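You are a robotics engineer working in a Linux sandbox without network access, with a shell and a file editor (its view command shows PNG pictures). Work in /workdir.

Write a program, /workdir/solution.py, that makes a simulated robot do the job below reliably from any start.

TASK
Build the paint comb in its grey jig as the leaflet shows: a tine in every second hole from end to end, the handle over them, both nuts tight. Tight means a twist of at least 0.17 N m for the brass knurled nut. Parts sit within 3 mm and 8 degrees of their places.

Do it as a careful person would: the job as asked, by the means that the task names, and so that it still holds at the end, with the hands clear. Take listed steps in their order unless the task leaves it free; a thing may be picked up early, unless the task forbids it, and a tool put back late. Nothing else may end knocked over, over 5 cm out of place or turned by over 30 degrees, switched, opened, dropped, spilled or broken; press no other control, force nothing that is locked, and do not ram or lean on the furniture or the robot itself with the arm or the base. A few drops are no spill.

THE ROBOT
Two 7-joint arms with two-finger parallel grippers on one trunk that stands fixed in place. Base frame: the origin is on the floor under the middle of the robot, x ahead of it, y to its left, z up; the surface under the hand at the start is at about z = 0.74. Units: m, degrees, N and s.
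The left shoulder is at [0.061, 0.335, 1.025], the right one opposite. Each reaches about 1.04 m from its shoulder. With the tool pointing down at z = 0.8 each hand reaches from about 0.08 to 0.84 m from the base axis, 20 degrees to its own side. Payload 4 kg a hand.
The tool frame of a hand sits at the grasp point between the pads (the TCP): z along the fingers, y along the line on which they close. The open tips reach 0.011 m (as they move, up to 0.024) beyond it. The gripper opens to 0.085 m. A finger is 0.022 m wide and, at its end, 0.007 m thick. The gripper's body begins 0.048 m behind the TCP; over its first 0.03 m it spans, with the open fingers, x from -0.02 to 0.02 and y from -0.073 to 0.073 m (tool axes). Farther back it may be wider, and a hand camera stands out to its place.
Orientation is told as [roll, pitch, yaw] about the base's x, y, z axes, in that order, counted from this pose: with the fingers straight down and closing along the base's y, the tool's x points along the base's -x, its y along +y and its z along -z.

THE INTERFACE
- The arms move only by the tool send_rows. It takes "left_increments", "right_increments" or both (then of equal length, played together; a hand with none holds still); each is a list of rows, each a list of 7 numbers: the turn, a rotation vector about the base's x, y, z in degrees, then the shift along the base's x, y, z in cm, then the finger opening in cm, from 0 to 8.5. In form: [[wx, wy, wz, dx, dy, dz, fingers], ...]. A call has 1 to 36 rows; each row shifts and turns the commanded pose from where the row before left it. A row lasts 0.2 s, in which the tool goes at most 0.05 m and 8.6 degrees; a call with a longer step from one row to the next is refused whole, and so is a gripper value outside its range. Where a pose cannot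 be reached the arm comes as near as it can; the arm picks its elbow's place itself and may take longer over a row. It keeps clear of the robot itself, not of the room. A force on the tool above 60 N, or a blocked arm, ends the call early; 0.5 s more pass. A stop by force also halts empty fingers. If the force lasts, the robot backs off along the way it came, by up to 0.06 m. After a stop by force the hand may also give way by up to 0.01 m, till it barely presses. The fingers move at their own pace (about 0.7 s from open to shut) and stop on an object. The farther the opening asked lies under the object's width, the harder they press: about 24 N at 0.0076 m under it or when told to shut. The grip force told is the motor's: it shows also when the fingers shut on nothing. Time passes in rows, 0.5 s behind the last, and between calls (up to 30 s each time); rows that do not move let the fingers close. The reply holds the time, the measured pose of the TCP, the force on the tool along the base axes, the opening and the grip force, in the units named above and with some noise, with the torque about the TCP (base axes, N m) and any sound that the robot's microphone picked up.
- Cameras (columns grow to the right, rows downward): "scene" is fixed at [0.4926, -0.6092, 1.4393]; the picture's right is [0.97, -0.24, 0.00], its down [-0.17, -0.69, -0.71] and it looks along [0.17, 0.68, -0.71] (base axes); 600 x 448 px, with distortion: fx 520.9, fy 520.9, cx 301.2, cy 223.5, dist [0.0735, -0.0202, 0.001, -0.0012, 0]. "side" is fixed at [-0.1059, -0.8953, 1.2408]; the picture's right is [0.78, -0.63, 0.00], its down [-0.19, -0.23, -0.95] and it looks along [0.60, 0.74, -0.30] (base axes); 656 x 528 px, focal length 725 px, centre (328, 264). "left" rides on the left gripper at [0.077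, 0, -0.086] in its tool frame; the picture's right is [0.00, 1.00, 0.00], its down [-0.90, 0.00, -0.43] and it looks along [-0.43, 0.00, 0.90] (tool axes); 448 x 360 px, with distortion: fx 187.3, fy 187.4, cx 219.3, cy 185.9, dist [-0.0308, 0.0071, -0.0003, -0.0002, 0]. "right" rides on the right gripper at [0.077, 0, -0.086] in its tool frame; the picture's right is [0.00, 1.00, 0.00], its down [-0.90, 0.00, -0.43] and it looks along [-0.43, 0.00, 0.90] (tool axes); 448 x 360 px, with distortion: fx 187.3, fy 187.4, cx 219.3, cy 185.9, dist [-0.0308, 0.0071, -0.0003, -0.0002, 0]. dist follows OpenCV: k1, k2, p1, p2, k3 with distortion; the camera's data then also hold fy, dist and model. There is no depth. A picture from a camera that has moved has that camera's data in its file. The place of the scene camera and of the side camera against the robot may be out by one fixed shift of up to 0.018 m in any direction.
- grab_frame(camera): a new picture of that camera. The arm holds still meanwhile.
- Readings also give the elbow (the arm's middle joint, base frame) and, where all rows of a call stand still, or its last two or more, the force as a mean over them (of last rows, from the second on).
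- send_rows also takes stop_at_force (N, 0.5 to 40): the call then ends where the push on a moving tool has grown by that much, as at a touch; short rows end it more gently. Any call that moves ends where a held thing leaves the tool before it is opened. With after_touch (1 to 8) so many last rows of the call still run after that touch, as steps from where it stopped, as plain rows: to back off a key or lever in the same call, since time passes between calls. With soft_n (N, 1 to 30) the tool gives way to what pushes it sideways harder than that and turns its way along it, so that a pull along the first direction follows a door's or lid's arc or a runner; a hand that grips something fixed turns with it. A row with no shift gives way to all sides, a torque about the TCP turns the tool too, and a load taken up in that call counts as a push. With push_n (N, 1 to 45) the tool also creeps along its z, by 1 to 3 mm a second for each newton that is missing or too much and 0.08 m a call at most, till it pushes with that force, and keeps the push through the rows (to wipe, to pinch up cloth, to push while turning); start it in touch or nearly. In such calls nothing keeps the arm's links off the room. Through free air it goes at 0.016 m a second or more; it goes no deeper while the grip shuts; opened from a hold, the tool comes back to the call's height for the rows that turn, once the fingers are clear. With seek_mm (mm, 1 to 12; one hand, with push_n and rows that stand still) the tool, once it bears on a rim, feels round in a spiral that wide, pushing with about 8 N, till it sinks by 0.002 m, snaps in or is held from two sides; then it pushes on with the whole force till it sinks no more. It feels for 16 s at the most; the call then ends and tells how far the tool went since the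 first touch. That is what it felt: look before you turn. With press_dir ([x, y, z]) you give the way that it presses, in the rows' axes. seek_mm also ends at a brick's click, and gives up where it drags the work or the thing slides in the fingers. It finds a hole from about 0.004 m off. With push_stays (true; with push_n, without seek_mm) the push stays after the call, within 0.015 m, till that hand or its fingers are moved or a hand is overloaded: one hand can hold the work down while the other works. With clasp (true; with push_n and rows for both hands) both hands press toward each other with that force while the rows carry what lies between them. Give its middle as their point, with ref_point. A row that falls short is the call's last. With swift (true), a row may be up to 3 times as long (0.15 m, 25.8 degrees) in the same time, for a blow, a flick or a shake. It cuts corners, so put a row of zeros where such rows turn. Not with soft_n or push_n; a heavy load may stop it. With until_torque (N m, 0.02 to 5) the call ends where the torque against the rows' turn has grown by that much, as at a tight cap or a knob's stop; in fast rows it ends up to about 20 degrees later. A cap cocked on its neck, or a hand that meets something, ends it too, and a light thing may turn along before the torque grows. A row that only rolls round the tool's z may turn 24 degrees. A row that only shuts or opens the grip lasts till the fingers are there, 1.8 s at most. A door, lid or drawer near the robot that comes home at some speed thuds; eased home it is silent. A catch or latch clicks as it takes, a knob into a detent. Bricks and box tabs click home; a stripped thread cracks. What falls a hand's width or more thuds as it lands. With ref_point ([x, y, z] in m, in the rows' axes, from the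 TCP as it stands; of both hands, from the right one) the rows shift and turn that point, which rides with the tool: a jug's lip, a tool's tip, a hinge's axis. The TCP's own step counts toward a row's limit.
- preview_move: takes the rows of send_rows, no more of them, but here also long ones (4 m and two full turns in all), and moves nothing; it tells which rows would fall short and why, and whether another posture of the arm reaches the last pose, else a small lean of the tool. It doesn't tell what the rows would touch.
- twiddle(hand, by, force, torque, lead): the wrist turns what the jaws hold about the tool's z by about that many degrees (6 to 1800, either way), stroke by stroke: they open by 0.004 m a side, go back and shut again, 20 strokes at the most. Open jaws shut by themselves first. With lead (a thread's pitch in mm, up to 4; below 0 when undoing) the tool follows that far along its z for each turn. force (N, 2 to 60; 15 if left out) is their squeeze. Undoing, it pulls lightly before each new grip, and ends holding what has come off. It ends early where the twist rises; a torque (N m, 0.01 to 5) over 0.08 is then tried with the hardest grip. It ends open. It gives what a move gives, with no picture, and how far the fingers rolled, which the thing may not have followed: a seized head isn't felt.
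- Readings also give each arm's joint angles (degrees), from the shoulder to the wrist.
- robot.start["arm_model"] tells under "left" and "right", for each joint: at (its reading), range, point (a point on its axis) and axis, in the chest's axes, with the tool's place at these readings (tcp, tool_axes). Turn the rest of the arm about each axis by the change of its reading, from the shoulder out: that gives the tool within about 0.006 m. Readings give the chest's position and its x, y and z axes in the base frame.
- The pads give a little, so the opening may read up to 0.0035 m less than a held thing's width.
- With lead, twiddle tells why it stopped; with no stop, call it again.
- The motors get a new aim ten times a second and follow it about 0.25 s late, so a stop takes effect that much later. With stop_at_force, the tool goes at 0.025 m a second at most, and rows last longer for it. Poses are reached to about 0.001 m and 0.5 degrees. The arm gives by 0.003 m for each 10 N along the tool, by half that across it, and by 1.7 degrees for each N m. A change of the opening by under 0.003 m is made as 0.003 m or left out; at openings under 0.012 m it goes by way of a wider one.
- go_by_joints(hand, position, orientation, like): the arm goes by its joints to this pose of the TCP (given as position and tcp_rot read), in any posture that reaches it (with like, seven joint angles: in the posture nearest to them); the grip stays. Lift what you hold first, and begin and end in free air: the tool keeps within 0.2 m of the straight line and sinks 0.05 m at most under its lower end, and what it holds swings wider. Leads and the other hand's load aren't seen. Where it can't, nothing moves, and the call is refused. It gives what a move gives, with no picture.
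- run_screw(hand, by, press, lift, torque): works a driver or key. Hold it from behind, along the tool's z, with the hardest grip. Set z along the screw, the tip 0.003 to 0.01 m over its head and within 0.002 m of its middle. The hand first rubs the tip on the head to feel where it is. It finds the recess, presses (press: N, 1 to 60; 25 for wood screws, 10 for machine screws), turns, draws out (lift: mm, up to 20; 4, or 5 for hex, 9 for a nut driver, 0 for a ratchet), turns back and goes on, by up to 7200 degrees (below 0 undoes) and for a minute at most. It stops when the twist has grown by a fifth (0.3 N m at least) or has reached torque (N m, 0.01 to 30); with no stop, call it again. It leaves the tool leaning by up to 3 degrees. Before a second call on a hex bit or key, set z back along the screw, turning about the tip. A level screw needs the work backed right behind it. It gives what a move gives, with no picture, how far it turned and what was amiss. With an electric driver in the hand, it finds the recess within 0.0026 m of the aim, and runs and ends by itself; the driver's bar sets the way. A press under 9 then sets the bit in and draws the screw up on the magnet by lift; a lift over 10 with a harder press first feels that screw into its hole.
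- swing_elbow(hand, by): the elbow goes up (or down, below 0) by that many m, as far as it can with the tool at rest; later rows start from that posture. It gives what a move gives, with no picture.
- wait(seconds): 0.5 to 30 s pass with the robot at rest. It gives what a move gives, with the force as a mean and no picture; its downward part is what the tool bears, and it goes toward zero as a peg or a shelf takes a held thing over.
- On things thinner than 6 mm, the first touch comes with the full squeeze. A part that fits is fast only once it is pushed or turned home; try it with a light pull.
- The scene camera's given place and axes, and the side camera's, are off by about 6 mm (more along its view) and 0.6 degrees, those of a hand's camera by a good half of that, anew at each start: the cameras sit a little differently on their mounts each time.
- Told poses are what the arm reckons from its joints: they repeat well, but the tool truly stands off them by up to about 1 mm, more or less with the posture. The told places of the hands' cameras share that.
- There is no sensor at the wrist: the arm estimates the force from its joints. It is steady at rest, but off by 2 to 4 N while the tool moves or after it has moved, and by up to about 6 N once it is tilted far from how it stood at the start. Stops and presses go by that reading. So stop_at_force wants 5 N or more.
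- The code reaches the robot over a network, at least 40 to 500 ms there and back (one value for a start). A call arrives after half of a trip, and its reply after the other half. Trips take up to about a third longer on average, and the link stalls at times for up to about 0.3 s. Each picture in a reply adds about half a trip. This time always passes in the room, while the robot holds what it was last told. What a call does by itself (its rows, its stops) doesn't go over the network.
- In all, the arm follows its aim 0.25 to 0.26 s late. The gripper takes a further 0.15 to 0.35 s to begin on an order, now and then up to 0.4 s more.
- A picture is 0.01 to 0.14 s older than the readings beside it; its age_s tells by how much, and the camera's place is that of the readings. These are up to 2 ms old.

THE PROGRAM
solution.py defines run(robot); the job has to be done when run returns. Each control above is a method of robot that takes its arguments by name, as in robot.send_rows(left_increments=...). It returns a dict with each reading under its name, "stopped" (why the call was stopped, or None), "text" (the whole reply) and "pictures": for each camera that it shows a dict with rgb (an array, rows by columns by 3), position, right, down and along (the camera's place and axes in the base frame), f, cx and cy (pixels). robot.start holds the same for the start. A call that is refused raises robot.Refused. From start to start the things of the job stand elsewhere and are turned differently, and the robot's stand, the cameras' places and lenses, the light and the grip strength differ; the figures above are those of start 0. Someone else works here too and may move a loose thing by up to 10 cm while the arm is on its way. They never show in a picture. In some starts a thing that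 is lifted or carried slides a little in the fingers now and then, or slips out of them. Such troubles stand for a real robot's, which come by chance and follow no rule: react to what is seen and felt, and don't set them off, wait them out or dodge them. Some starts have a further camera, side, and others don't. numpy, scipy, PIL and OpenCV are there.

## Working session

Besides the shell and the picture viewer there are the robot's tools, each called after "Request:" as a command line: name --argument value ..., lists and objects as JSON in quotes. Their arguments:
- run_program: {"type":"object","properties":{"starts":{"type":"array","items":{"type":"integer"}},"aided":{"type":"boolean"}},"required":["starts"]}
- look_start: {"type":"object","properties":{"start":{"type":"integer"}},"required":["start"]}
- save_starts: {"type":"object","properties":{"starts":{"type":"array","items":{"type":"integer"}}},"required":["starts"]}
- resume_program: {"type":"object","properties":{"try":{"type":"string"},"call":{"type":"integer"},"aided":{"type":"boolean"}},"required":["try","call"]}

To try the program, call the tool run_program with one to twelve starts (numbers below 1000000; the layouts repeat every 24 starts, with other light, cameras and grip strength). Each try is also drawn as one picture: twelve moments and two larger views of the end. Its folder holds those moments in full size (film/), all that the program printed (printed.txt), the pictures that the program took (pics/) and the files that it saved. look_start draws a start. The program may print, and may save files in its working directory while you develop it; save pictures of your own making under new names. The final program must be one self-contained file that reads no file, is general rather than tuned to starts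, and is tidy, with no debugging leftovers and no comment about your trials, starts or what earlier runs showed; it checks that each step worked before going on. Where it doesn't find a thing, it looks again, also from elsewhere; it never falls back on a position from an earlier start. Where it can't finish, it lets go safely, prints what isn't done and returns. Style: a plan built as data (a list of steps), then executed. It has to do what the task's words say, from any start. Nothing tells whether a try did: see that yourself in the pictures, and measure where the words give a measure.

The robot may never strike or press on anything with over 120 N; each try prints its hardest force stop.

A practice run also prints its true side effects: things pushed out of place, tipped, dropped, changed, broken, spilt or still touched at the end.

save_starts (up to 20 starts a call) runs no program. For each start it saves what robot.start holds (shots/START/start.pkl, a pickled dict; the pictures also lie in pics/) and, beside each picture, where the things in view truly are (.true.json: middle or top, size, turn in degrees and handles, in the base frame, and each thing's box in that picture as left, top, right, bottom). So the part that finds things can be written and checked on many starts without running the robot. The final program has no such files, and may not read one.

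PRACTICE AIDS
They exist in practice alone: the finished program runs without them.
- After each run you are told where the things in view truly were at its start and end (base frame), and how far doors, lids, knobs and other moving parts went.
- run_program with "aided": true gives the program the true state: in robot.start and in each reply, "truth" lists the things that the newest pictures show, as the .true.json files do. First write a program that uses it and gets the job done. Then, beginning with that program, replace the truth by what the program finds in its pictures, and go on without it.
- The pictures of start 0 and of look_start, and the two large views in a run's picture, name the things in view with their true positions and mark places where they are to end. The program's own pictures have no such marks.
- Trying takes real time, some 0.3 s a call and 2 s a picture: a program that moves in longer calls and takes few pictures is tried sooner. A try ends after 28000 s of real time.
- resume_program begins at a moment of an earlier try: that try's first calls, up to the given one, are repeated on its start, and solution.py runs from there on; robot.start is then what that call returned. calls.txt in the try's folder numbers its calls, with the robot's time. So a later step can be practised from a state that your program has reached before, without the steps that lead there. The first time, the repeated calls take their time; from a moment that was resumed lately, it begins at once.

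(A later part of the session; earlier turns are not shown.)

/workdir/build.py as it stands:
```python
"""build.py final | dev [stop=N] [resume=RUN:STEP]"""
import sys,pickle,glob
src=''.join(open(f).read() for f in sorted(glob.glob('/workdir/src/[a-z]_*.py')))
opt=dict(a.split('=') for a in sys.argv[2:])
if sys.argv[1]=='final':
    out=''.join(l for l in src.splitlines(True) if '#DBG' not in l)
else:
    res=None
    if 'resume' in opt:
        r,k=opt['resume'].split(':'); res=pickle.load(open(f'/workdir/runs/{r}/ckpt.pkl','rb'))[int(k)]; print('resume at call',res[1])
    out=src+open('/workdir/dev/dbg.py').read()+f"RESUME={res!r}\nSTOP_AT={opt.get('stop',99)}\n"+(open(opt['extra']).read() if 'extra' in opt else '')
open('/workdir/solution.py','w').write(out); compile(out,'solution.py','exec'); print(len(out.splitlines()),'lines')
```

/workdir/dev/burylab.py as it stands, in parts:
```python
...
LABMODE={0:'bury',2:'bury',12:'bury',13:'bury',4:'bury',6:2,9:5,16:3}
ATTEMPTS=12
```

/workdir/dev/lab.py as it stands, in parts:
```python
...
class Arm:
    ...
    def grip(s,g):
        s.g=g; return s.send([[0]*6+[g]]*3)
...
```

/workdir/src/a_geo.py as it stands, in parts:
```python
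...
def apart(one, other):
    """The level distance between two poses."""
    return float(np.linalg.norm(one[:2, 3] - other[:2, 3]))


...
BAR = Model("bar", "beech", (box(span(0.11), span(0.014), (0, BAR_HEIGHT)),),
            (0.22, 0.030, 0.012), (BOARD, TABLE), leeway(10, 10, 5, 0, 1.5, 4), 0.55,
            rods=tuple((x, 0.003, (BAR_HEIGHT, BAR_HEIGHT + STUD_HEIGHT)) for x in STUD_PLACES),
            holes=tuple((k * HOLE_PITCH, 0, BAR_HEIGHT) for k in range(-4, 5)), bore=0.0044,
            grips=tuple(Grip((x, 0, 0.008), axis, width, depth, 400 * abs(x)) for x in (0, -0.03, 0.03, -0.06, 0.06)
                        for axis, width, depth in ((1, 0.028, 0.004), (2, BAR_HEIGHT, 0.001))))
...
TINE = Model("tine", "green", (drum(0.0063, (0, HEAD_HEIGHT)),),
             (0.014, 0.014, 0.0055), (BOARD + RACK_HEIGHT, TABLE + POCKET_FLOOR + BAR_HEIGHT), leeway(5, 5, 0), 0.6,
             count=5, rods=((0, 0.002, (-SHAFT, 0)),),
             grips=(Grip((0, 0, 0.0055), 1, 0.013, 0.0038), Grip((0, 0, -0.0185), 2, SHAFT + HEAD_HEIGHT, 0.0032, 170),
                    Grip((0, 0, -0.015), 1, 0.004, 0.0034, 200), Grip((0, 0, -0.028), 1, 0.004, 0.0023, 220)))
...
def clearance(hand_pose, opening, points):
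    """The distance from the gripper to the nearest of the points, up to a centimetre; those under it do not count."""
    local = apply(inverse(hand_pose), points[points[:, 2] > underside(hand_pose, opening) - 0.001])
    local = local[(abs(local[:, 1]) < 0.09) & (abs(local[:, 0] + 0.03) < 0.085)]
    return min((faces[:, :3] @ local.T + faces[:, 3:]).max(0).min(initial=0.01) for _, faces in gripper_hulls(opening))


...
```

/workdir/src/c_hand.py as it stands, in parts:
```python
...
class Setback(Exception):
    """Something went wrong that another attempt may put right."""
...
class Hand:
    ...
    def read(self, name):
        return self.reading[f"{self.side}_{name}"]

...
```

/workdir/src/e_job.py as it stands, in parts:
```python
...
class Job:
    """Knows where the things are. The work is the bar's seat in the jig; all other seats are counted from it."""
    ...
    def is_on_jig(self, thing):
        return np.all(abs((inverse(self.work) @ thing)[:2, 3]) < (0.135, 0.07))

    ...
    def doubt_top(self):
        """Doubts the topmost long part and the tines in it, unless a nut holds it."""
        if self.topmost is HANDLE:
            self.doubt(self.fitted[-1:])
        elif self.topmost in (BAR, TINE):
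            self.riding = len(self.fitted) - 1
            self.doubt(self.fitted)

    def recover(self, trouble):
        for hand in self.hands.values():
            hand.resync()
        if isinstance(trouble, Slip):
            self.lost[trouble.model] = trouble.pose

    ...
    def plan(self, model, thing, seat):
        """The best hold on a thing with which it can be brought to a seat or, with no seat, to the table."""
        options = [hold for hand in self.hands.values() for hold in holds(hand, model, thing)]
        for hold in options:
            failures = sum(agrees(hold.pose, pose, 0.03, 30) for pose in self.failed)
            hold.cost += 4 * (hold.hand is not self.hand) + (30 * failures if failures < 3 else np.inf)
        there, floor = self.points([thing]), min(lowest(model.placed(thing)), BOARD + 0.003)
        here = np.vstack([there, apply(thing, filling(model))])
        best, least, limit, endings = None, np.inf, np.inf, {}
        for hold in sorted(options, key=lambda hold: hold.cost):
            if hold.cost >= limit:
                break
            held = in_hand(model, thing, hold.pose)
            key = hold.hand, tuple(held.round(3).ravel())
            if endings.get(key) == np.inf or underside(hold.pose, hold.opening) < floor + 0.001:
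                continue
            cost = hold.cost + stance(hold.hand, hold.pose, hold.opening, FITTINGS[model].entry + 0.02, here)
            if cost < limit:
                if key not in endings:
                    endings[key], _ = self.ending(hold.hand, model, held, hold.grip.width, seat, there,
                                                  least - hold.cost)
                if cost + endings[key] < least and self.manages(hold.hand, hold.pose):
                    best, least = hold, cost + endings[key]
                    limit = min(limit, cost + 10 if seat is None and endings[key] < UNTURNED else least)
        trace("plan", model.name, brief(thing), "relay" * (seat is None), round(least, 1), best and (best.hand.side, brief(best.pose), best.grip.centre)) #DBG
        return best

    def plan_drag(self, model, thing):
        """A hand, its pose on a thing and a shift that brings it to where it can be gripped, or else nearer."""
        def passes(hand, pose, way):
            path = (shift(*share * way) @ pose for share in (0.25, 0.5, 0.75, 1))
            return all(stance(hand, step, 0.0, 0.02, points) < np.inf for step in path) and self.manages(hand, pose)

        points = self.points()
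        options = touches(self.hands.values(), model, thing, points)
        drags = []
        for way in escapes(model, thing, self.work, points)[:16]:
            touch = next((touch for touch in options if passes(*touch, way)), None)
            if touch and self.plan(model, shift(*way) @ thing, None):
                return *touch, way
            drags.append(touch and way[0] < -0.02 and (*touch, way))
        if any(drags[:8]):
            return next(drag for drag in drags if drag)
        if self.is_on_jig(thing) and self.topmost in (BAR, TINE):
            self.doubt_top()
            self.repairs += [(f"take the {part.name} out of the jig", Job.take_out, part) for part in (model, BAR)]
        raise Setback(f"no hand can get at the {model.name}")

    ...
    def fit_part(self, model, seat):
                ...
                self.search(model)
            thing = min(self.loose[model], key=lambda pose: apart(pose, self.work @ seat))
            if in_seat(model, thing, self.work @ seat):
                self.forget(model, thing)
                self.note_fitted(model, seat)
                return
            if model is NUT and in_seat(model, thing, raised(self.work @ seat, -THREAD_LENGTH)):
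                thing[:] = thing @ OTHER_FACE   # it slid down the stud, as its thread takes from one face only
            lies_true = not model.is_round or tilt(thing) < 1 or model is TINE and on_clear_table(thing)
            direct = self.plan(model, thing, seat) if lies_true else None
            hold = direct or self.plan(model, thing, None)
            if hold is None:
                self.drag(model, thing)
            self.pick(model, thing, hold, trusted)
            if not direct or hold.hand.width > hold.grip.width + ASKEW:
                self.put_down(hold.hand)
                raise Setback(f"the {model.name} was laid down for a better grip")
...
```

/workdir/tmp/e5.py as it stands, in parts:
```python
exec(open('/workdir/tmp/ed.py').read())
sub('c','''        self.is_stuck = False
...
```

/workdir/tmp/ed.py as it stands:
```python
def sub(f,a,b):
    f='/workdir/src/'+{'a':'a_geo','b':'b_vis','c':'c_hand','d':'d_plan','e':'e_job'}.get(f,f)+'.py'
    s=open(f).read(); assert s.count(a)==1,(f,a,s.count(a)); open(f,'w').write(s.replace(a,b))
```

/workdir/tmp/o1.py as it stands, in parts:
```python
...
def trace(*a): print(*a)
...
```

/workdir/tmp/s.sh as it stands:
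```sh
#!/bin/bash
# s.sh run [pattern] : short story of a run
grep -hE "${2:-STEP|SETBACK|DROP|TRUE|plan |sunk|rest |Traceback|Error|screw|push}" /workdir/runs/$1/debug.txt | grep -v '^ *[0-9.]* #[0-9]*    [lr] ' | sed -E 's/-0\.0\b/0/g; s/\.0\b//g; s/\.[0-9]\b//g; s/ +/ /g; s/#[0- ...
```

```bash
cd /workdir; bash tmp/s.sh 068_start4 "STEP 9|SETBACK|plan |sunk|rest |drag|stock|sighted|BURIED|work" 170 | sed -n '/STEP 9/,$p' | head -50; bash tmp/s.sh 068_start9 "STEP (9|10)|SETBACK|plan |sunk|rest |drag|stock|sits|COCKED|work|count" 170 | sed -n '/STEP 9/,$p' | head -24; for r in 6 16; do bash tmp/s.sh 068_start$r "STEP|SETBACK|plan |sunk|rest |drag|stock|sits|COCKED|work|count|LAB" 170 | sed -n '/COCKED/,$p' | head -14; done
```

```text
 425 STEP 9 put a tine into hole 9
 442 stock tine [] 
 457 stock tine [(713 121 755|87 84 0)] vaguevague
 473 stock tine [(714 120 753|73 66 0)] 
 473 plan tine (714 120 753|73 66 0) relay inf None
 473 plan tine (644 120 753|73 66 0) relay 11 (left, (643 115 776|73 0 0))
 473 drag tine (714 120 753|73 66 0) left (701 113 787|180 -50 0) [-70. 0. 0.]
 504 !! the tine had to be drawn into the open 
 537 stock tine [(717 124 755|107 84 0)] 
 537 plan tine (717 124 755|107 84 0) relay inf None
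 537 plan tine (647 124 755|107 84 0) relay 4 (left, (649 119 776|107 0 0))
 537 drag tine (717 124 755|107 84 0) left (703 119 784|180 -60 0) [-70. 0. 0.]
 556 !! the tine had to be drawn into the open 
 590 stock tine [(717 125 755|109 84 0)] 
 590 plan tine (717 125 755|109 84 0) relay 421 (left, (695 157 772|154 -60 0), (0, 0, -0.028))
 600 sighted tine (719 124 755|-166 42 -82) 0.94 off (-1 -0 -1|0 0 0)
 607 sighted tine (721 126 755|-166 42 -82) 1 off (-0 -2 -0|0 0 0)
 613 !! the tine slipped 
 614 !! the left arm was stopped: stopped in row 1 (left hand): the held thing left the tool; the commanded pose is now the measured one 
 639 stock tine [(737 137 755|146 84 0)] 
 639 plan tine (737 137 755|146 84 0) relay 203 (left, (722 148 771|56 -10 0), (0, 0, -0.0185))
 648 sighted tine (737 137 755|84 78 61) 0 off (0 0 0|0 0 0)
 654 sighted tine (737 137 755|84 78 61) 0 off (0 0 0|0 0 0)
 665 !! the tine slipped 
 681 stock tine [(695 102 793|51 87 0)] vague
 697 stock tine [(674 66 789|4 40 0)] vague
 697 plan tine (674 66 789|4 40 0) relay 27 (left, (673 66 815|-175 5 0))
 707 sighted tine (674 66 789|-175 -40 0) 1 off (-0 0 0|0 0 0)
 713 sighted tine (674 66 789|-175 -40 0) 0.86 off (0 -0 0|0 0 0)
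 722 rest (400 110 747|90 -84 0) (400 128 765|90 -39 0)
 729 !! the tine was laid down for a better grip 
 747 stock tine [(400 110 746|-88 84 0)] 
 747 plan tine (400 110 746|-88 84 0) 78 (left, (400 125 768|91 -45 0))
 760 sighted tine (401 110 746|91 -84 0) 0.88 off (0 -0 0|0 0 0)
 765 sighted tine (401 110 746|91 -84 0) 0 off (0 0 0|0 0 0)
 780 work (727 97 792|-91 0 0) 0.39 0.03 (2 -1 0|-1 0 0)
 787 work (729 99 792|-90 0 0) 0.38 0.01 (0 0 0|-0 0 0)
 791 work (726 97 792|-91 0 0) 0.43 0.03 (1 -3 0|-0 0 0)
 795 work (703 -153 792|-4 0 0) 0.41 0.42 (5 -6 0|-0 0 0)
 795 work (729 99 792|-90 0 0) 0 0 (0 0 0|-0 0 0)
 795 work (704 -153 792|-4 0 0) 0.44 0.52 (5 0 0|-0 0 0)
 798 !! the tine slipped 
 813 stock tine [(698 439 756|-163 80 180)] vague
 828 stock tine [(698 440 757|-163 76 180)] 
 828 plan tine (698 440 757|-163 76 180) relay 9 (left, (693 438 776|-163 0 0))
 835 sighted tine (698 440 757|17 -76 180) 0.92 off (0 0 0|0 0 0)
 840 sighted tine (697 440 757|17 -76 180) 0.87 off (0 -0 0|0 0 0)
 846 !! the tine slipped 
 862 stock tine [(639 339 761|8 2 180)] vaguevague
 879 stock tine [(639 339 761|8 2 180)] 
 236 STEP 9 cock
 236 plan bar (677 251 792|-89 0 0) relay 5 (left, (677 251 820|90 0 0))
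 253 COCKED
 253 STEP 10 set the handle over the tines
 253 plan handle (681 616 749|-169 -0 0) 3 (left, (681 616 796|-169 0 0))
 269 work (686 249 792|-90 0 0) 0.75 0.86 (1 8 0|-0 0 0)
 273 work (684 250 792|-90 0 0) 0.67 0.16 (-1 -2 0|-2 0 0)
 273 work (683 253 792|-90 0 0) 0.63 0.23 (-2 6 0|-0 0 0)
 273 work (683 254 792|-90 0 0) 0.63 0.19 (-2 2 0|-0 0 0)
 277 work (686 249 792|-90 0 0) 0.74 0 (1 4 0|-0 0 0)
 279 count [(1, 1), (1, 1), (1, 1), (1, 1), (1, 1)]
 291 sunk handle 4
 298 work (679 250 792|-89 0 0) 0.52 0 (-0 -7 0|0 0 0)
 308 sits handle (-6 4 1|0 0 0) 0.03
 320 sits handle (-6 4 0|0 0 0) 0.03
 320 !! the handle is not seen in its seat 
 332 stock handle [(717 256 774|88 -0 126)] 
 332 plan handle (717 256 774|88 -0 126) inf None
 332 plan handle (717 256 774|88 -0 126) relay inf None
 332 plan handle (771 211 774|88 -0 126) relay inf None
 332 plan handle (771 301 774|88 -0 126) relay inf None
 332 plan handle (755 242 774|88 -0 126) relay inf None
 332 plan handle (757 256 774|88 -0 126) relay inf None
 332 plan handle (752 316 774|88 -0 126) relay inf None
 161 COCKED
 161 STEP 7 put a tine into hole 5
 161 plan tine (678 -154 799|0 0 0) 6 (right, (676 -154 826|-165 -5 0))
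 173 work (628 77 792|31 0 0) 0.81 0.73 (-1 0 0|-0 0 0)
 178 sunk tine 34
 183 sunk tine 35
 187 sunk tine 36
 192 sunk tine 36
 196 sunk tine 35
 201 sunk tine 36
 206 sunk tine 36
 210 sunk tine 35
 215 sunk tine 36
 224 sunk tine -0
 221 COCKED
 221 STEP 8 put a tine into hole 7
 221 plan tine (731 -144 799|0 0 0) 16 (right, (727 -145 827|-165 -10 0))
 241 work (635 152 792|-90 0 0) 0 0 (-2 7 0|-0 0 0)
 247 sunk tine 39
 253 sunk tine 35
 259 sunk tine 34
 265 sunk tine 35
 273 sunk tine 36
 280 sunk tine 36
 284 sunk tine 33
 290 sunk tine 35
 294 sunk tine 34
 299 sunk tine 36
```

```bash
cd /workdir; cat > tmp/e6.py <<'EOF'
exec(open('/workdir/tmp/ed.py').read())
sub('e','''        if self.is_on_jig(thing) and self.topmost in (BAR, TINE):
            self.doubt_top()
            self.repairs += [(f"take the {part.name} out of the jig", Job.take_out, part) for part in (model, BAR)]
        raise Setback''','''        self.uncover(model, thing)
        raise Setback''')
sub('e','''    def recover(self, trouble):
''','''    def uncover(self, model, thing):
        """Has the bar laid aside for a while, if a thing that is hard to get at lies under it."""
        if self.topmost in (BAR, TINE) and self.is_on_jig(thing) and thing[2, 3] < self.work[2, 3]:
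            self.doubt_top()
            self.failed.clear()
            self.repairs += [(f"take the {part.name} out of the jig", Job.take_out, part) for part in (model, BAR)]
            raise Setback(f"the bar is in the way of the {model.name}")

    def recover(self, trouble):
''')
sub('e','''            lies_true = not model''','''            if sum(apart(thing, pose) < 0.05 for pose in self.failed) >= 2:
                self.uncover(model, thing)
            lies_true = not model''')
sub('e','''            if cost < limit:
                if key not in endings:''','''            if cost < limit and clearance(hold.pose, hold.grip.width, there) > -0.001:
                if key not in endings:''')
EOF
python tmp/e6.py; awk 'length>120 && !/#DBG/' src/*.py; sed -i 's/^LABMODE=.*/LABMODE={0:"bury",2:"bury",12:"bury",10:"bury",19:"bury",5:"bury",21:"bury",9:5}/; s/^ATTEMPTS=12/ATTEMPTS=10/' dev/burylab.py; cat >> dev/burylab.py <<'EOF'
_perform=perform
def perform(job,name,action,*a):
    n=[0]
    _prep=job.prepare
    def count(e):
        n[0]=n[0]+1 if 'no hand' in str(e) or 'was found' in str(e) else 0
        if n[0]>=2: trace('GAVE UP',e); raise KeyboardInterrupt
        Job.recover(job,e)
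    job.recover=count
    try: return _perform(job,name,action,*a)
    except KeyboardInterrupt: return False
    finally: del job.recover
EOF
python build.py dev extra=dev/burylab.py
```

```text
2064 lines
```

Request:
run_program --starts '[0,2,12,10,19,5,21,9]' --aided true

```text
start 0: the program ran to its end; ended at 822 s after 487 calls; force stops 0; side effects: none; picture: runs/069_start0/film.png
truly, at the start (base frame, m): grey comb jig middle [0.628, 0.05, 0.77], turned -90.0 degrees; drilled comb bar middle [0.578, 0.228, 0.772], turned -173.0 degrees; green-headed tine middle [0.527, -0.183, 0.78], turned -94.0 degrees; green-headed tine middle [0.577, -0.187, 0.78], turned -94.0 degrees; green-headed tine middle [0.627, -0.191, 0.78], turned -94.0 degrees; green-headed tine middle [0.676, -0.195, 0.78], turned -94.0 degrees; green-headed tine middle [0.726, -0.199, 0.78], turned -94.0 degrees; teal comb handle middle [0.678, 0.375, 0.768], turned -156.0 degrees; brass knurled nut middle [0.57, -0.277, 0.754], turned -94.0 degrees; brass knurled nut middle [0.681, -0.244, 0.754], turned 54.0 degrees; comb tine board middle [0.623, -0.236, 0.769], turned -94.0 degrees; comb bar board middle [0.594, 0.316, 0.744], turned -88.0 degrees
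truly, at the end (base frame, m): grey comb jig middle [0.628, 0.05, 0.77], turned -90.0 degrees; drilled comb bar middle [0.627, 0.051, 0.815], turned 90.0 degrees; green-headed tine middle [0.627, 0.051, 0.789], turned -167.0 degrees; green-headed tine middle [0.627, 0.121, 0.789], turned 88.0 degrees; green-headed tine middle [0.627, -0.019, 0.789], turned 34.0 degrees; green-headed tine middle [0.628, 0.086, 0.789], turned -111.0 degrees; green-headed tine middle [0.627, 0.016, 0.789], turned 74.0 degrees; teal comb handle middle [0.628, 0.052, 0.83], turned 90.0 degrees; brass knurled nut middle [0.57, -0.277, 0.754], turned -95.0 degrees; brass knurled nut middle [0.681, -0.244, 0.754], turned 54.0 degrees; comb bar board middle [0.594, 0.316, 0.744], turned -88.0 degrees; comb tine board middle [0.623, -0.236, 0.769], turned -95.0 degrees
bury: lab: laid down
put a tine into hole 9: the bar is in the way of the tine
put a tine into hole 9: no bar was found
put a tine into hole 9: the bar was laid aside
put a tine into hole 9: the tine was laid aside
The comb is built.

start 2: the program ran to its end; ended at 552 s after 343 calls; force stops 0; side effects: none; picture: runs/069_start2/film.png
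truly, at the start (base frame, m): grey comb jig middle [0.678, 0.15, 0.77], turned -90.0 degrees; drilled comb bar middle [0.68, 0.403, 0.772], turned -10.0 degrees; green-headed tine middle [0.58, -0.132, 0.78], turned -90.0 degrees; green-headed tine middle [0.63, -0.133, 0.78], turned -90.0 degrees; green-headed tine middle [0.68, -0.133, 0.78], turned -90.0 degrees; green-headed tine middle [0.73, -0.133, 0.78], turned -90.0 degrees; green-headed tine middle [0.78, -0.134, 0.78], turned -90.0 degrees; teal comb handle middle [0.69, 0.54, 0.768], turned 164.0 degrees; brass knurled nut middle [0.629, -0.223, 0.754], turned -90.0 degrees; brass knurled nut middle [0.735, -0.212, 0.754], turned -80.0 degrees; comb tine board middle [0.68, -0.178, 0.769], turned -90.0 degrees; comb bar board middle [0.652, 0.437, 0.744], turned -82.0 degrees; comb leaflet middle [0.939, 0.162, 0.873], turned -89.0 degrees
truly, at the end (base frame, m): grey comb jig middle [0.678, 0.15, 0.77], turned -90.0 degrees; drilled comb bar middle [0.679, 0.149, 0.815], turned -90.0 degrees; green-headed tine middle [0.678, 0.114, 0.789], turned -76.0 degrees; green-headed tine middle [0.679, 0.184, 0.789], turned -76.0 degrees; green-headed tine middle [0.679, 0.22, 0.789], turned -135.0 degrees; green-headed tine middle [0.678, 0.149, 0.789], turned -72.0 degrees; green-headed tine middle [0.679, 0.079, 0.789], turned 129.0 degrees; teal comb handle middle [0.68, 0.149, 0.83], turned 90.0 degrees; brass knurled nut middle [0.629, -0.223, 0.754], turned -90.0 degrees; brass knurled nut middle [0.735, -0.212, 0.754], turned -80.0 degrees; comb bar board middle [0.652, 0.437, 0.744], turned -82.0 degrees
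bury: lab: laid down
bury: the tine slipped out of the fingers
put a tine into hole 9: the tine slipped out of the fingers
put a tine into hole 9: the tine slipped out of the fingers
The comb is built.

start 12: the program ran to its end; ended at 657 s after 382 calls; force stops 0; side effects: none; picture: runs/069_start12/film.png
truly, at the start (base frame, m): grey comb jig middle [0.628, 0.1, 0.77], turned -90.0 degrees; drilled comb bar middle [0.578, 0.334, 0.772], turned 28.0 degrees; green-headed tine middle [0.528, -0.155, 0.78], turned -90.0 degrees; green-headed tine middle [0.578, -0.155, 0.78], turned -90.0 degrees; green-headed tine middle [0.628, -0.155, 0.78], turned -90.0 degrees; green-headed tine middle [0.678, -0.155, 0.78], turned -90.0 degrees; green-headed tine middle [0.728, -0.155, 0.78], turned -90.0 degrees; teal comb handle middle [0.578, 0.521, 0.768], turned -93.0 degrees; brass knurled nut middle [0.584, -0.118, 0.754], turned 169.0 degrees; brass knurled nut middle [0.672, -0.119, 0.754], turned -174.0 degrees; comb tine board middle [0.628, -0.2, 0.769], turned -90.0 degrees
truly, at the end (base frame, m): grey comb jig middle [0.628, 0.1, 0.77], turned -90.0 degrees; drilled comb bar middle [0.628, 0.099, 0.815], turned -90.0 degrees; green-headed tine middle [0.627, 0.065, 0.789], turned -70.0 degrees; green-headed tine middle [0.627, 0.134, 0.789], turned -75.0 degrees; green-headed tine middle [0.627, 0.029, 0.789], turned 162.0 degrees; green-headed tine middle [0.628, 0.169, 0.789], turned 139.0 degrees; green-headed tine middle [0.628, 0.099, 0.789], turned -133.0 degrees; teal comb handle middle [0.627, 0.098, 0.83], turned 90.0 degrees; brass knurled nut middle [0.584, -0.118, 0.754], turned 169.0 degrees; brass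 knurled nut middle [0.672, -0.119, 0.754], turned -174.0 degrees; comb bar board middle [0.624, 0.403, 0.744], turned -86.0 degrees
bury: lab: laid down
put a tine into hole 9: the bar is in the way of the tine
put a tine into hole 9: the bar was laid aside
put a tine into hole 9: the tine was laid aside
The comb is built.

start 10: the program ran to its end; ended at 537 s after 319 calls; force stops 0; side effects: none; picture: runs/069_start10/film.png
truly, at the start (base frame, m): grey comb jig middle [0.677, 0.07, 0.77], turned -177.0 degrees; drilled comb bar middle [0.615, 0.375, 0.772], turned 108.0 degrees; green-headed tine middle [0.565, -0.075, 0.78], turned -90.0 degrees; green-headed tine middle [0.615, -0.075, 0.78], turned -90.0 degrees; green-headed tine middle [0.665, -0.075, 0.78], turned -90.0 degrees; green-headed tine middle [0.715, -0.075, 0.78], turned -90.0 degrees; green-headed tine middle [0.765, -0.075, 0.78], turned -90.0 degrees; teal comb handle middle [0.756, 0.466, 0.768], turned 89.0 degrees; brass knurled nut middle [0.615, -0.165, 0.754], turned -90.0 degrees; brass knurled nut middle [0.715, -0.125, 0.754], turned -70.0 degrees; comb tine board middle [0.665, -0.12, 0.769], turned -90.0 degrees; comb bar board middle [0.647, 0.484, 0.744], turned -79.0 degrees
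truly, at the end (base frame, m): grey comb jig middle [0.677, 0.07, 0.77], turned -177.0 degrees; drilled comb bar middle [0.677, 0.07, 0.815], turned -177.0 degrees; green-headed tine middle [0.712, 0.072, 0.789], turned 129.0 degrees; green-headed tine middle [0.607, 0.067, 0.789], turned 167.0 degrees; green-headed tine middle [0.747, 0.074, 0.789], turned 20.0 degrees; green-headed tine middle [0.642, 0.068, 0.789], turned 47.0 degrees; green-headed tine middle [0.677, 0.07, 0.789], turned 139.0 degrees; teal comb handle middle [0.677, 0.07, 0.83], turned 3.0 degrees; brass knurled nut middle [0.615, -0.165, 0.754], turned -90.0 degrees; brass knurled nut middle [0.715, -0.125, 0.754], turned -70.0 degrees; comb bar board middle [0.647, 0.484, 0.744], turned -79.0 degrees
bury: lab: laid down
put a tine into hole 7: the tine slipped out of the fingers
put a tine into hole 7: the tine was laid down for a better grip
put a tine into hole 7: the tine was laid down for a better grip
The comb is built.

start 19: the program ran to its end; ended at 609 s after 372 calls; force stops 0; side effects: none; picture: runs/069_start19/film.png
truly, at the start (base frame, m): grey comb jig middle [0.628, 0.2, 0.77], turned -90.0 degrees; drilled comb bar middle [0.594, 0.397, 0.772], turned 18.0 degrees; green-headed tine middle [0.528, -0.055, 0.78], turned -90.0 degrees; green-headed tine middle [0.578, -0.055, 0.78], turned -90.0 degrees; green-headed tine middle [0.628, -0.055, 0.78], turned -90.0 degrees; green-headed tine middle [0.678, -0.055, 0.78], turned -90.0 degrees; green-headed tine middle [0.728, -0.055, 0.78], turned -90.0 degrees; teal comb handle middle [0.567, 0.563, 0.768], turned -55.0 degrees; brass knurled nut middle [0.578, -0.145, 0.754], turned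 -90.0 degrees; brass knurled nut middle [0.673, -0.015, 0.754], turned -155.0 degrees; comb tine board middle [0.628, -0.1, 0.769], turned -90.0 degrees; comb bar board middle [0.628, 0.5, 0.744], turned -90.0 degrees
truly, at the end (base frame, m): grey comb jig middle [0.628, 0.2, 0.77], turned -90.0 degrees; drilled comb bar middle [0.628, 0.199, 0.815], turned -90.0 degrees; green-headed tine middle [0.628, 0.2, 0.789], turned -141.0 degrees; green-headed tine middle [0.628, 0.235, 0.789], turned 75.0 degrees; teal comb handle middle [0.628, 0.199, 0.83], turned -90.0 degrees; brass knurled nut middle [0.578, -0.145, 0.754], turned -90.0 degrees; brass knurled nut middle [0.673, -0.015, 0.754], turned -155.0 degrees; comb bar board middle [0.628, 0.5, 0.744], turned -90.0 degrees
bury: lab: laid down
put a tine into hole 9: the bar is in the way of the tine
put a tine into hole 9: the bar was laid aside
put a tine into hole 9: the tine was laid aside
The comb is built.

start 5: the program ran to its end; ended at 974 s after 519 calls; force stops 0; side effects: none; picture: runs/069_start5/film.png
truly, at the start (base frame, m): grey comb jig middle [0.668, 0.065, 0.77], turned 166.0 degrees; drilled comb bar middle [0.632, 0.348, 0.772], turned 172.0 degrees; green-headed tine middle [0.578, -0.105, 0.78], turned -90.0 degrees; green-headed tine middle [0.628, -0.105, 0.78], turned -90.0 degrees; green-headed tine middle [0.678, -0.105, 0.78], turned -90.0 degrees; green-headed tine middle [0.728, -0.105, 0.78], turned -90.0 degrees; green-headed tine middle [0.778, -0.105, 0.78], turned -90.0 degrees; teal comb handle middle [0.664, 0.543, 0.771], turned 177.0 degrees; brass knurled nut middle [0.628, -0.195, 0.754], turned -90.0 degrees; brass knurled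 nut middle [0.742, -0.064, 0.754], turned -54.0 degrees; comb tine board middle [0.678, -0.15, 0.769], turned -90.0 degrees
truly, at the end (base frame, m): grey comb jig middle [0.668, 0.065, 0.77], turned 166.0 degrees; drilled comb bar middle [0.668, 0.064, 0.815], turned -14.0 degrees; green-headed tine middle [0.702, 0.056, 0.789], turned -178.0 degrees; green-headed tine middle [0.668, 0.064, 0.789], turned -176.0 degrees; green-headed tine middle [0.736, 0.048, 0.789], turned 60.0 degrees; green-headed tine middle [0.634, 0.073, 0.789], turned 175.0 degrees; green-headed tine middle [0.6, 0.081, 0.789], turned 62.0 degrees; teal comb handle middle [0.668, 0.064, 0.83], turned 166.0 degrees; brass knurled nut middle [0.628, -0.195, 0.754], turned -90.0 degrees; brass knurled nut middle [0.742, -0.064, 0.754], turned -54.0 degrees; comb bar board middle [0.662, 0.449, 0.744], turned -100.0 degrees
bury: lab: laid down
lay the bar in the jig: the bar slipped out of the fingers
put a tine into hole 9: the bar is in the way of the tine
put a tine into hole 9: the bar was laid aside
put a tine into hole 9: the tine was laid aside
set the handle over the tines: the handle slipped out of the fingers
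set the handle over the tines: the handle was laid down for a better grip
The comb is built.

start 21: the program ran to its end; ended at 789 s after 439 calls; force stops 0; side effects: none; picture: runs/069_start21/film.png
truly, at the start (base frame, m): grey comb jig middle [0.628, 0.15, 0.77], turned -90.0 degrees; drilled comb bar middle [0.647, 0.327, 0.77], turned -7.0 degrees; green-headed tine middle [0.529, -0.087, 0.78], turned -91.0 degrees; green-headed tine middle [0.579, -0.088, 0.78], turned -91.0 degrees; green-headed tine middle [0.629, -0.089, 0.78], turned -91.0 degrees; green-headed tine middle [0.679, -0.09, 0.78], turned -91.0 degrees; green-headed tine middle [0.729, -0.092, 0.78], turned -91.0 degrees; teal comb handle middle [0.643, 0.574, 0.768], turned -112.0 degrees; brass knurled nut middle [0.582, -0.051, 0.754], turned -94.0 degrees; brass knurled nut middle [0.687, -0.151, 0.754], turned 126.0 degrees; comb bar board middle [0.614, 0.45, 0.744], turned -87.0 degrees; comb tine board middle [0.628, -0.134, 0.769], turned -91.0 degrees
truly, at the end (base frame, m): grey comb jig middle [0.628, 0.15, 0.77], turned -90.0 degrees; drilled comb bar middle [0.628, 0.15, 0.815], turned -90.0 degrees; green-headed tine middle [0.628, 0.15, 0.789], turned -73.0 degrees; green-headed tine middle [0.628, 0.221, 0.789], turned -137.0 degrees; green-headed tine middle [0.627, 0.08, 0.789], turned 47.0 degrees; green-headed tine middle [0.628, 0.185, 0.789], turned -99.0 degrees; green-headed tine middle [0.628, 0.116, 0.789], turned 45.0 degrees; teal comb handle middle [0.629, 0.151, 0.83], turned 90.0 degrees; brass knurled nut middle [0.582, -0.051, 0.754], turned -94.0 degrees; brass knurled nut middle [0.687, -0.151, 0.754], turned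 126.0 degrees; comb bar board middle [0.614, 0.45, 0.744], turned -87.0 degrees
bury: lab: laid down
put a tine into hole 9: the bar is in the way of the tine
put a tine into hole 9: the bar was laid aside
put a tine into hole 9: the tine was laid aside
put a tine into hole 9: the tine is not seen in its seat
The comb is built.

start 9: the program ran to its end; ended at 672 s after 378 calls; force stops 0; side effects: none; picture: runs/069_start9/film.png
truly, at the start (base frame, m): grey comb jig middle [0.678, 0.25, 0.77], turned -90.0 degrees; drilled comb bar middle [0.65, 0.486, 0.772], turned 0.0 degrees; green-headed tine middle [0.578, -0.005, 0.78], turned -90.0 degrees; green-headed tine middle [0.628, -0.005, 0.78], turned -90.0 degrees; green-headed tine middle [0.678, -0.005, 0.78], turned -90.0 degrees; green-headed tine middle [0.728, -0.005, 0.78], turned -90.0 degrees; green-headed tine middle [0.778, -0.005, 0.78], turned -90.0 degrees; teal comb handle middle [0.681, 0.616, 0.771], turned -169.0 degrees; brass knurled nut middle [0.631, -0.077, 0.754], turned -107.0 degrees; brass knurled nut middle [0.728, -0.095, 0.754], turned -90.0 degrees; comb tine board middle [0.678, -0.05, 0.769], turned -90.0 degrees; comb bar board middle [0.65, 0.536, 0.744], turned -90.0 degrees; comb leaflet middle [0.943, 0.25, 0.873], turned -90.0 degrees
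truly, at the end (base frame, m): grey comb jig middle [0.678, 0.25, 0.77], turned -90.0 degrees; drilled comb bar middle [0.678, 0.251, 0.819], turned -90.0 degrees; green-headed tine middle [0.69, 0.216, 0.796], turned -70.0 degrees; green-headed tine middle [0.69, 0.286, 0.796], turned 78.0 degrees; green-headed tine middle [0.69, 0.321, 0.796], turned 75.0 degrees; green-headed tine middle [0.69, 0.251, 0.796], turned -76.0 degrees; green-headed tine middle [0.69, 0.181, 0.796], turned -163.0 degrees; teal comb handle middle [0.4, 0.019, 0.762], turned 90.0 degrees; brass knurled nut middle [0.631, -0.077, 0.754], turned -107.0 degrees; brass knurled nut middle [0.728, -0.095, 0.754], turned -90.0 degrees; comb bar board middle [0.65, 0.536, 0.744], turned -90.0 degrees
set the handle over the tines: the jig was not seen to stand still with its parts
set the handle over the tines: no bar was found
set the handle over the tines: no bar was found
Not done: put the bar back; put the tine back; put the tine back; put the tine back; put the tine back; put the tine back; set the handle over the tines
```

```bash
cd /workdir && wc -l src/*.py && ls runs | tail -5 && cat build.py
```

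```text
  282 src/a_geo.py
  494 src/b_vis.py
  282 src/c_hand.py
  148 src/d_plan.py
  748 src/e_job.py
 1954 total
069_start19
069_start2
069_start21
069_start5
069_start9
"""build.py final | dev [stop=N] [resume=RUN:STEP]"""
import sys,pickle,glob
src=''.join(open(f).read() for f in sorted(glob.glob('/workdir/src/[a-z]_*.py')))
opt=dict(a.split('=') for a in sys.argv[2:])
if sys.argv[1]=='final':
    out=''.join(l for l in src.splitlines(True) if '#DBG' not in l)
else:
    res=None
    if 'resume' in opt:
        r,k=opt['resume'].split(':'); res=pickle.load(open(f'/workdir/runs/{r}/ckpt.pkl','rb'))[int(k)]; print('resume at call',res[1])
    out=src+open('/workdir/dev/dbg.py').read()+f"RESUME={res!r}\nSTOP_AT={opt.get('stop',99)}\n"+(open(opt['extra']).read() if 'extra' in opt else '')
open('/workdir/solution.py','w').write(out); compile(out,'solution.py','exec'); print(len(out.splitlines()),'lines')
```

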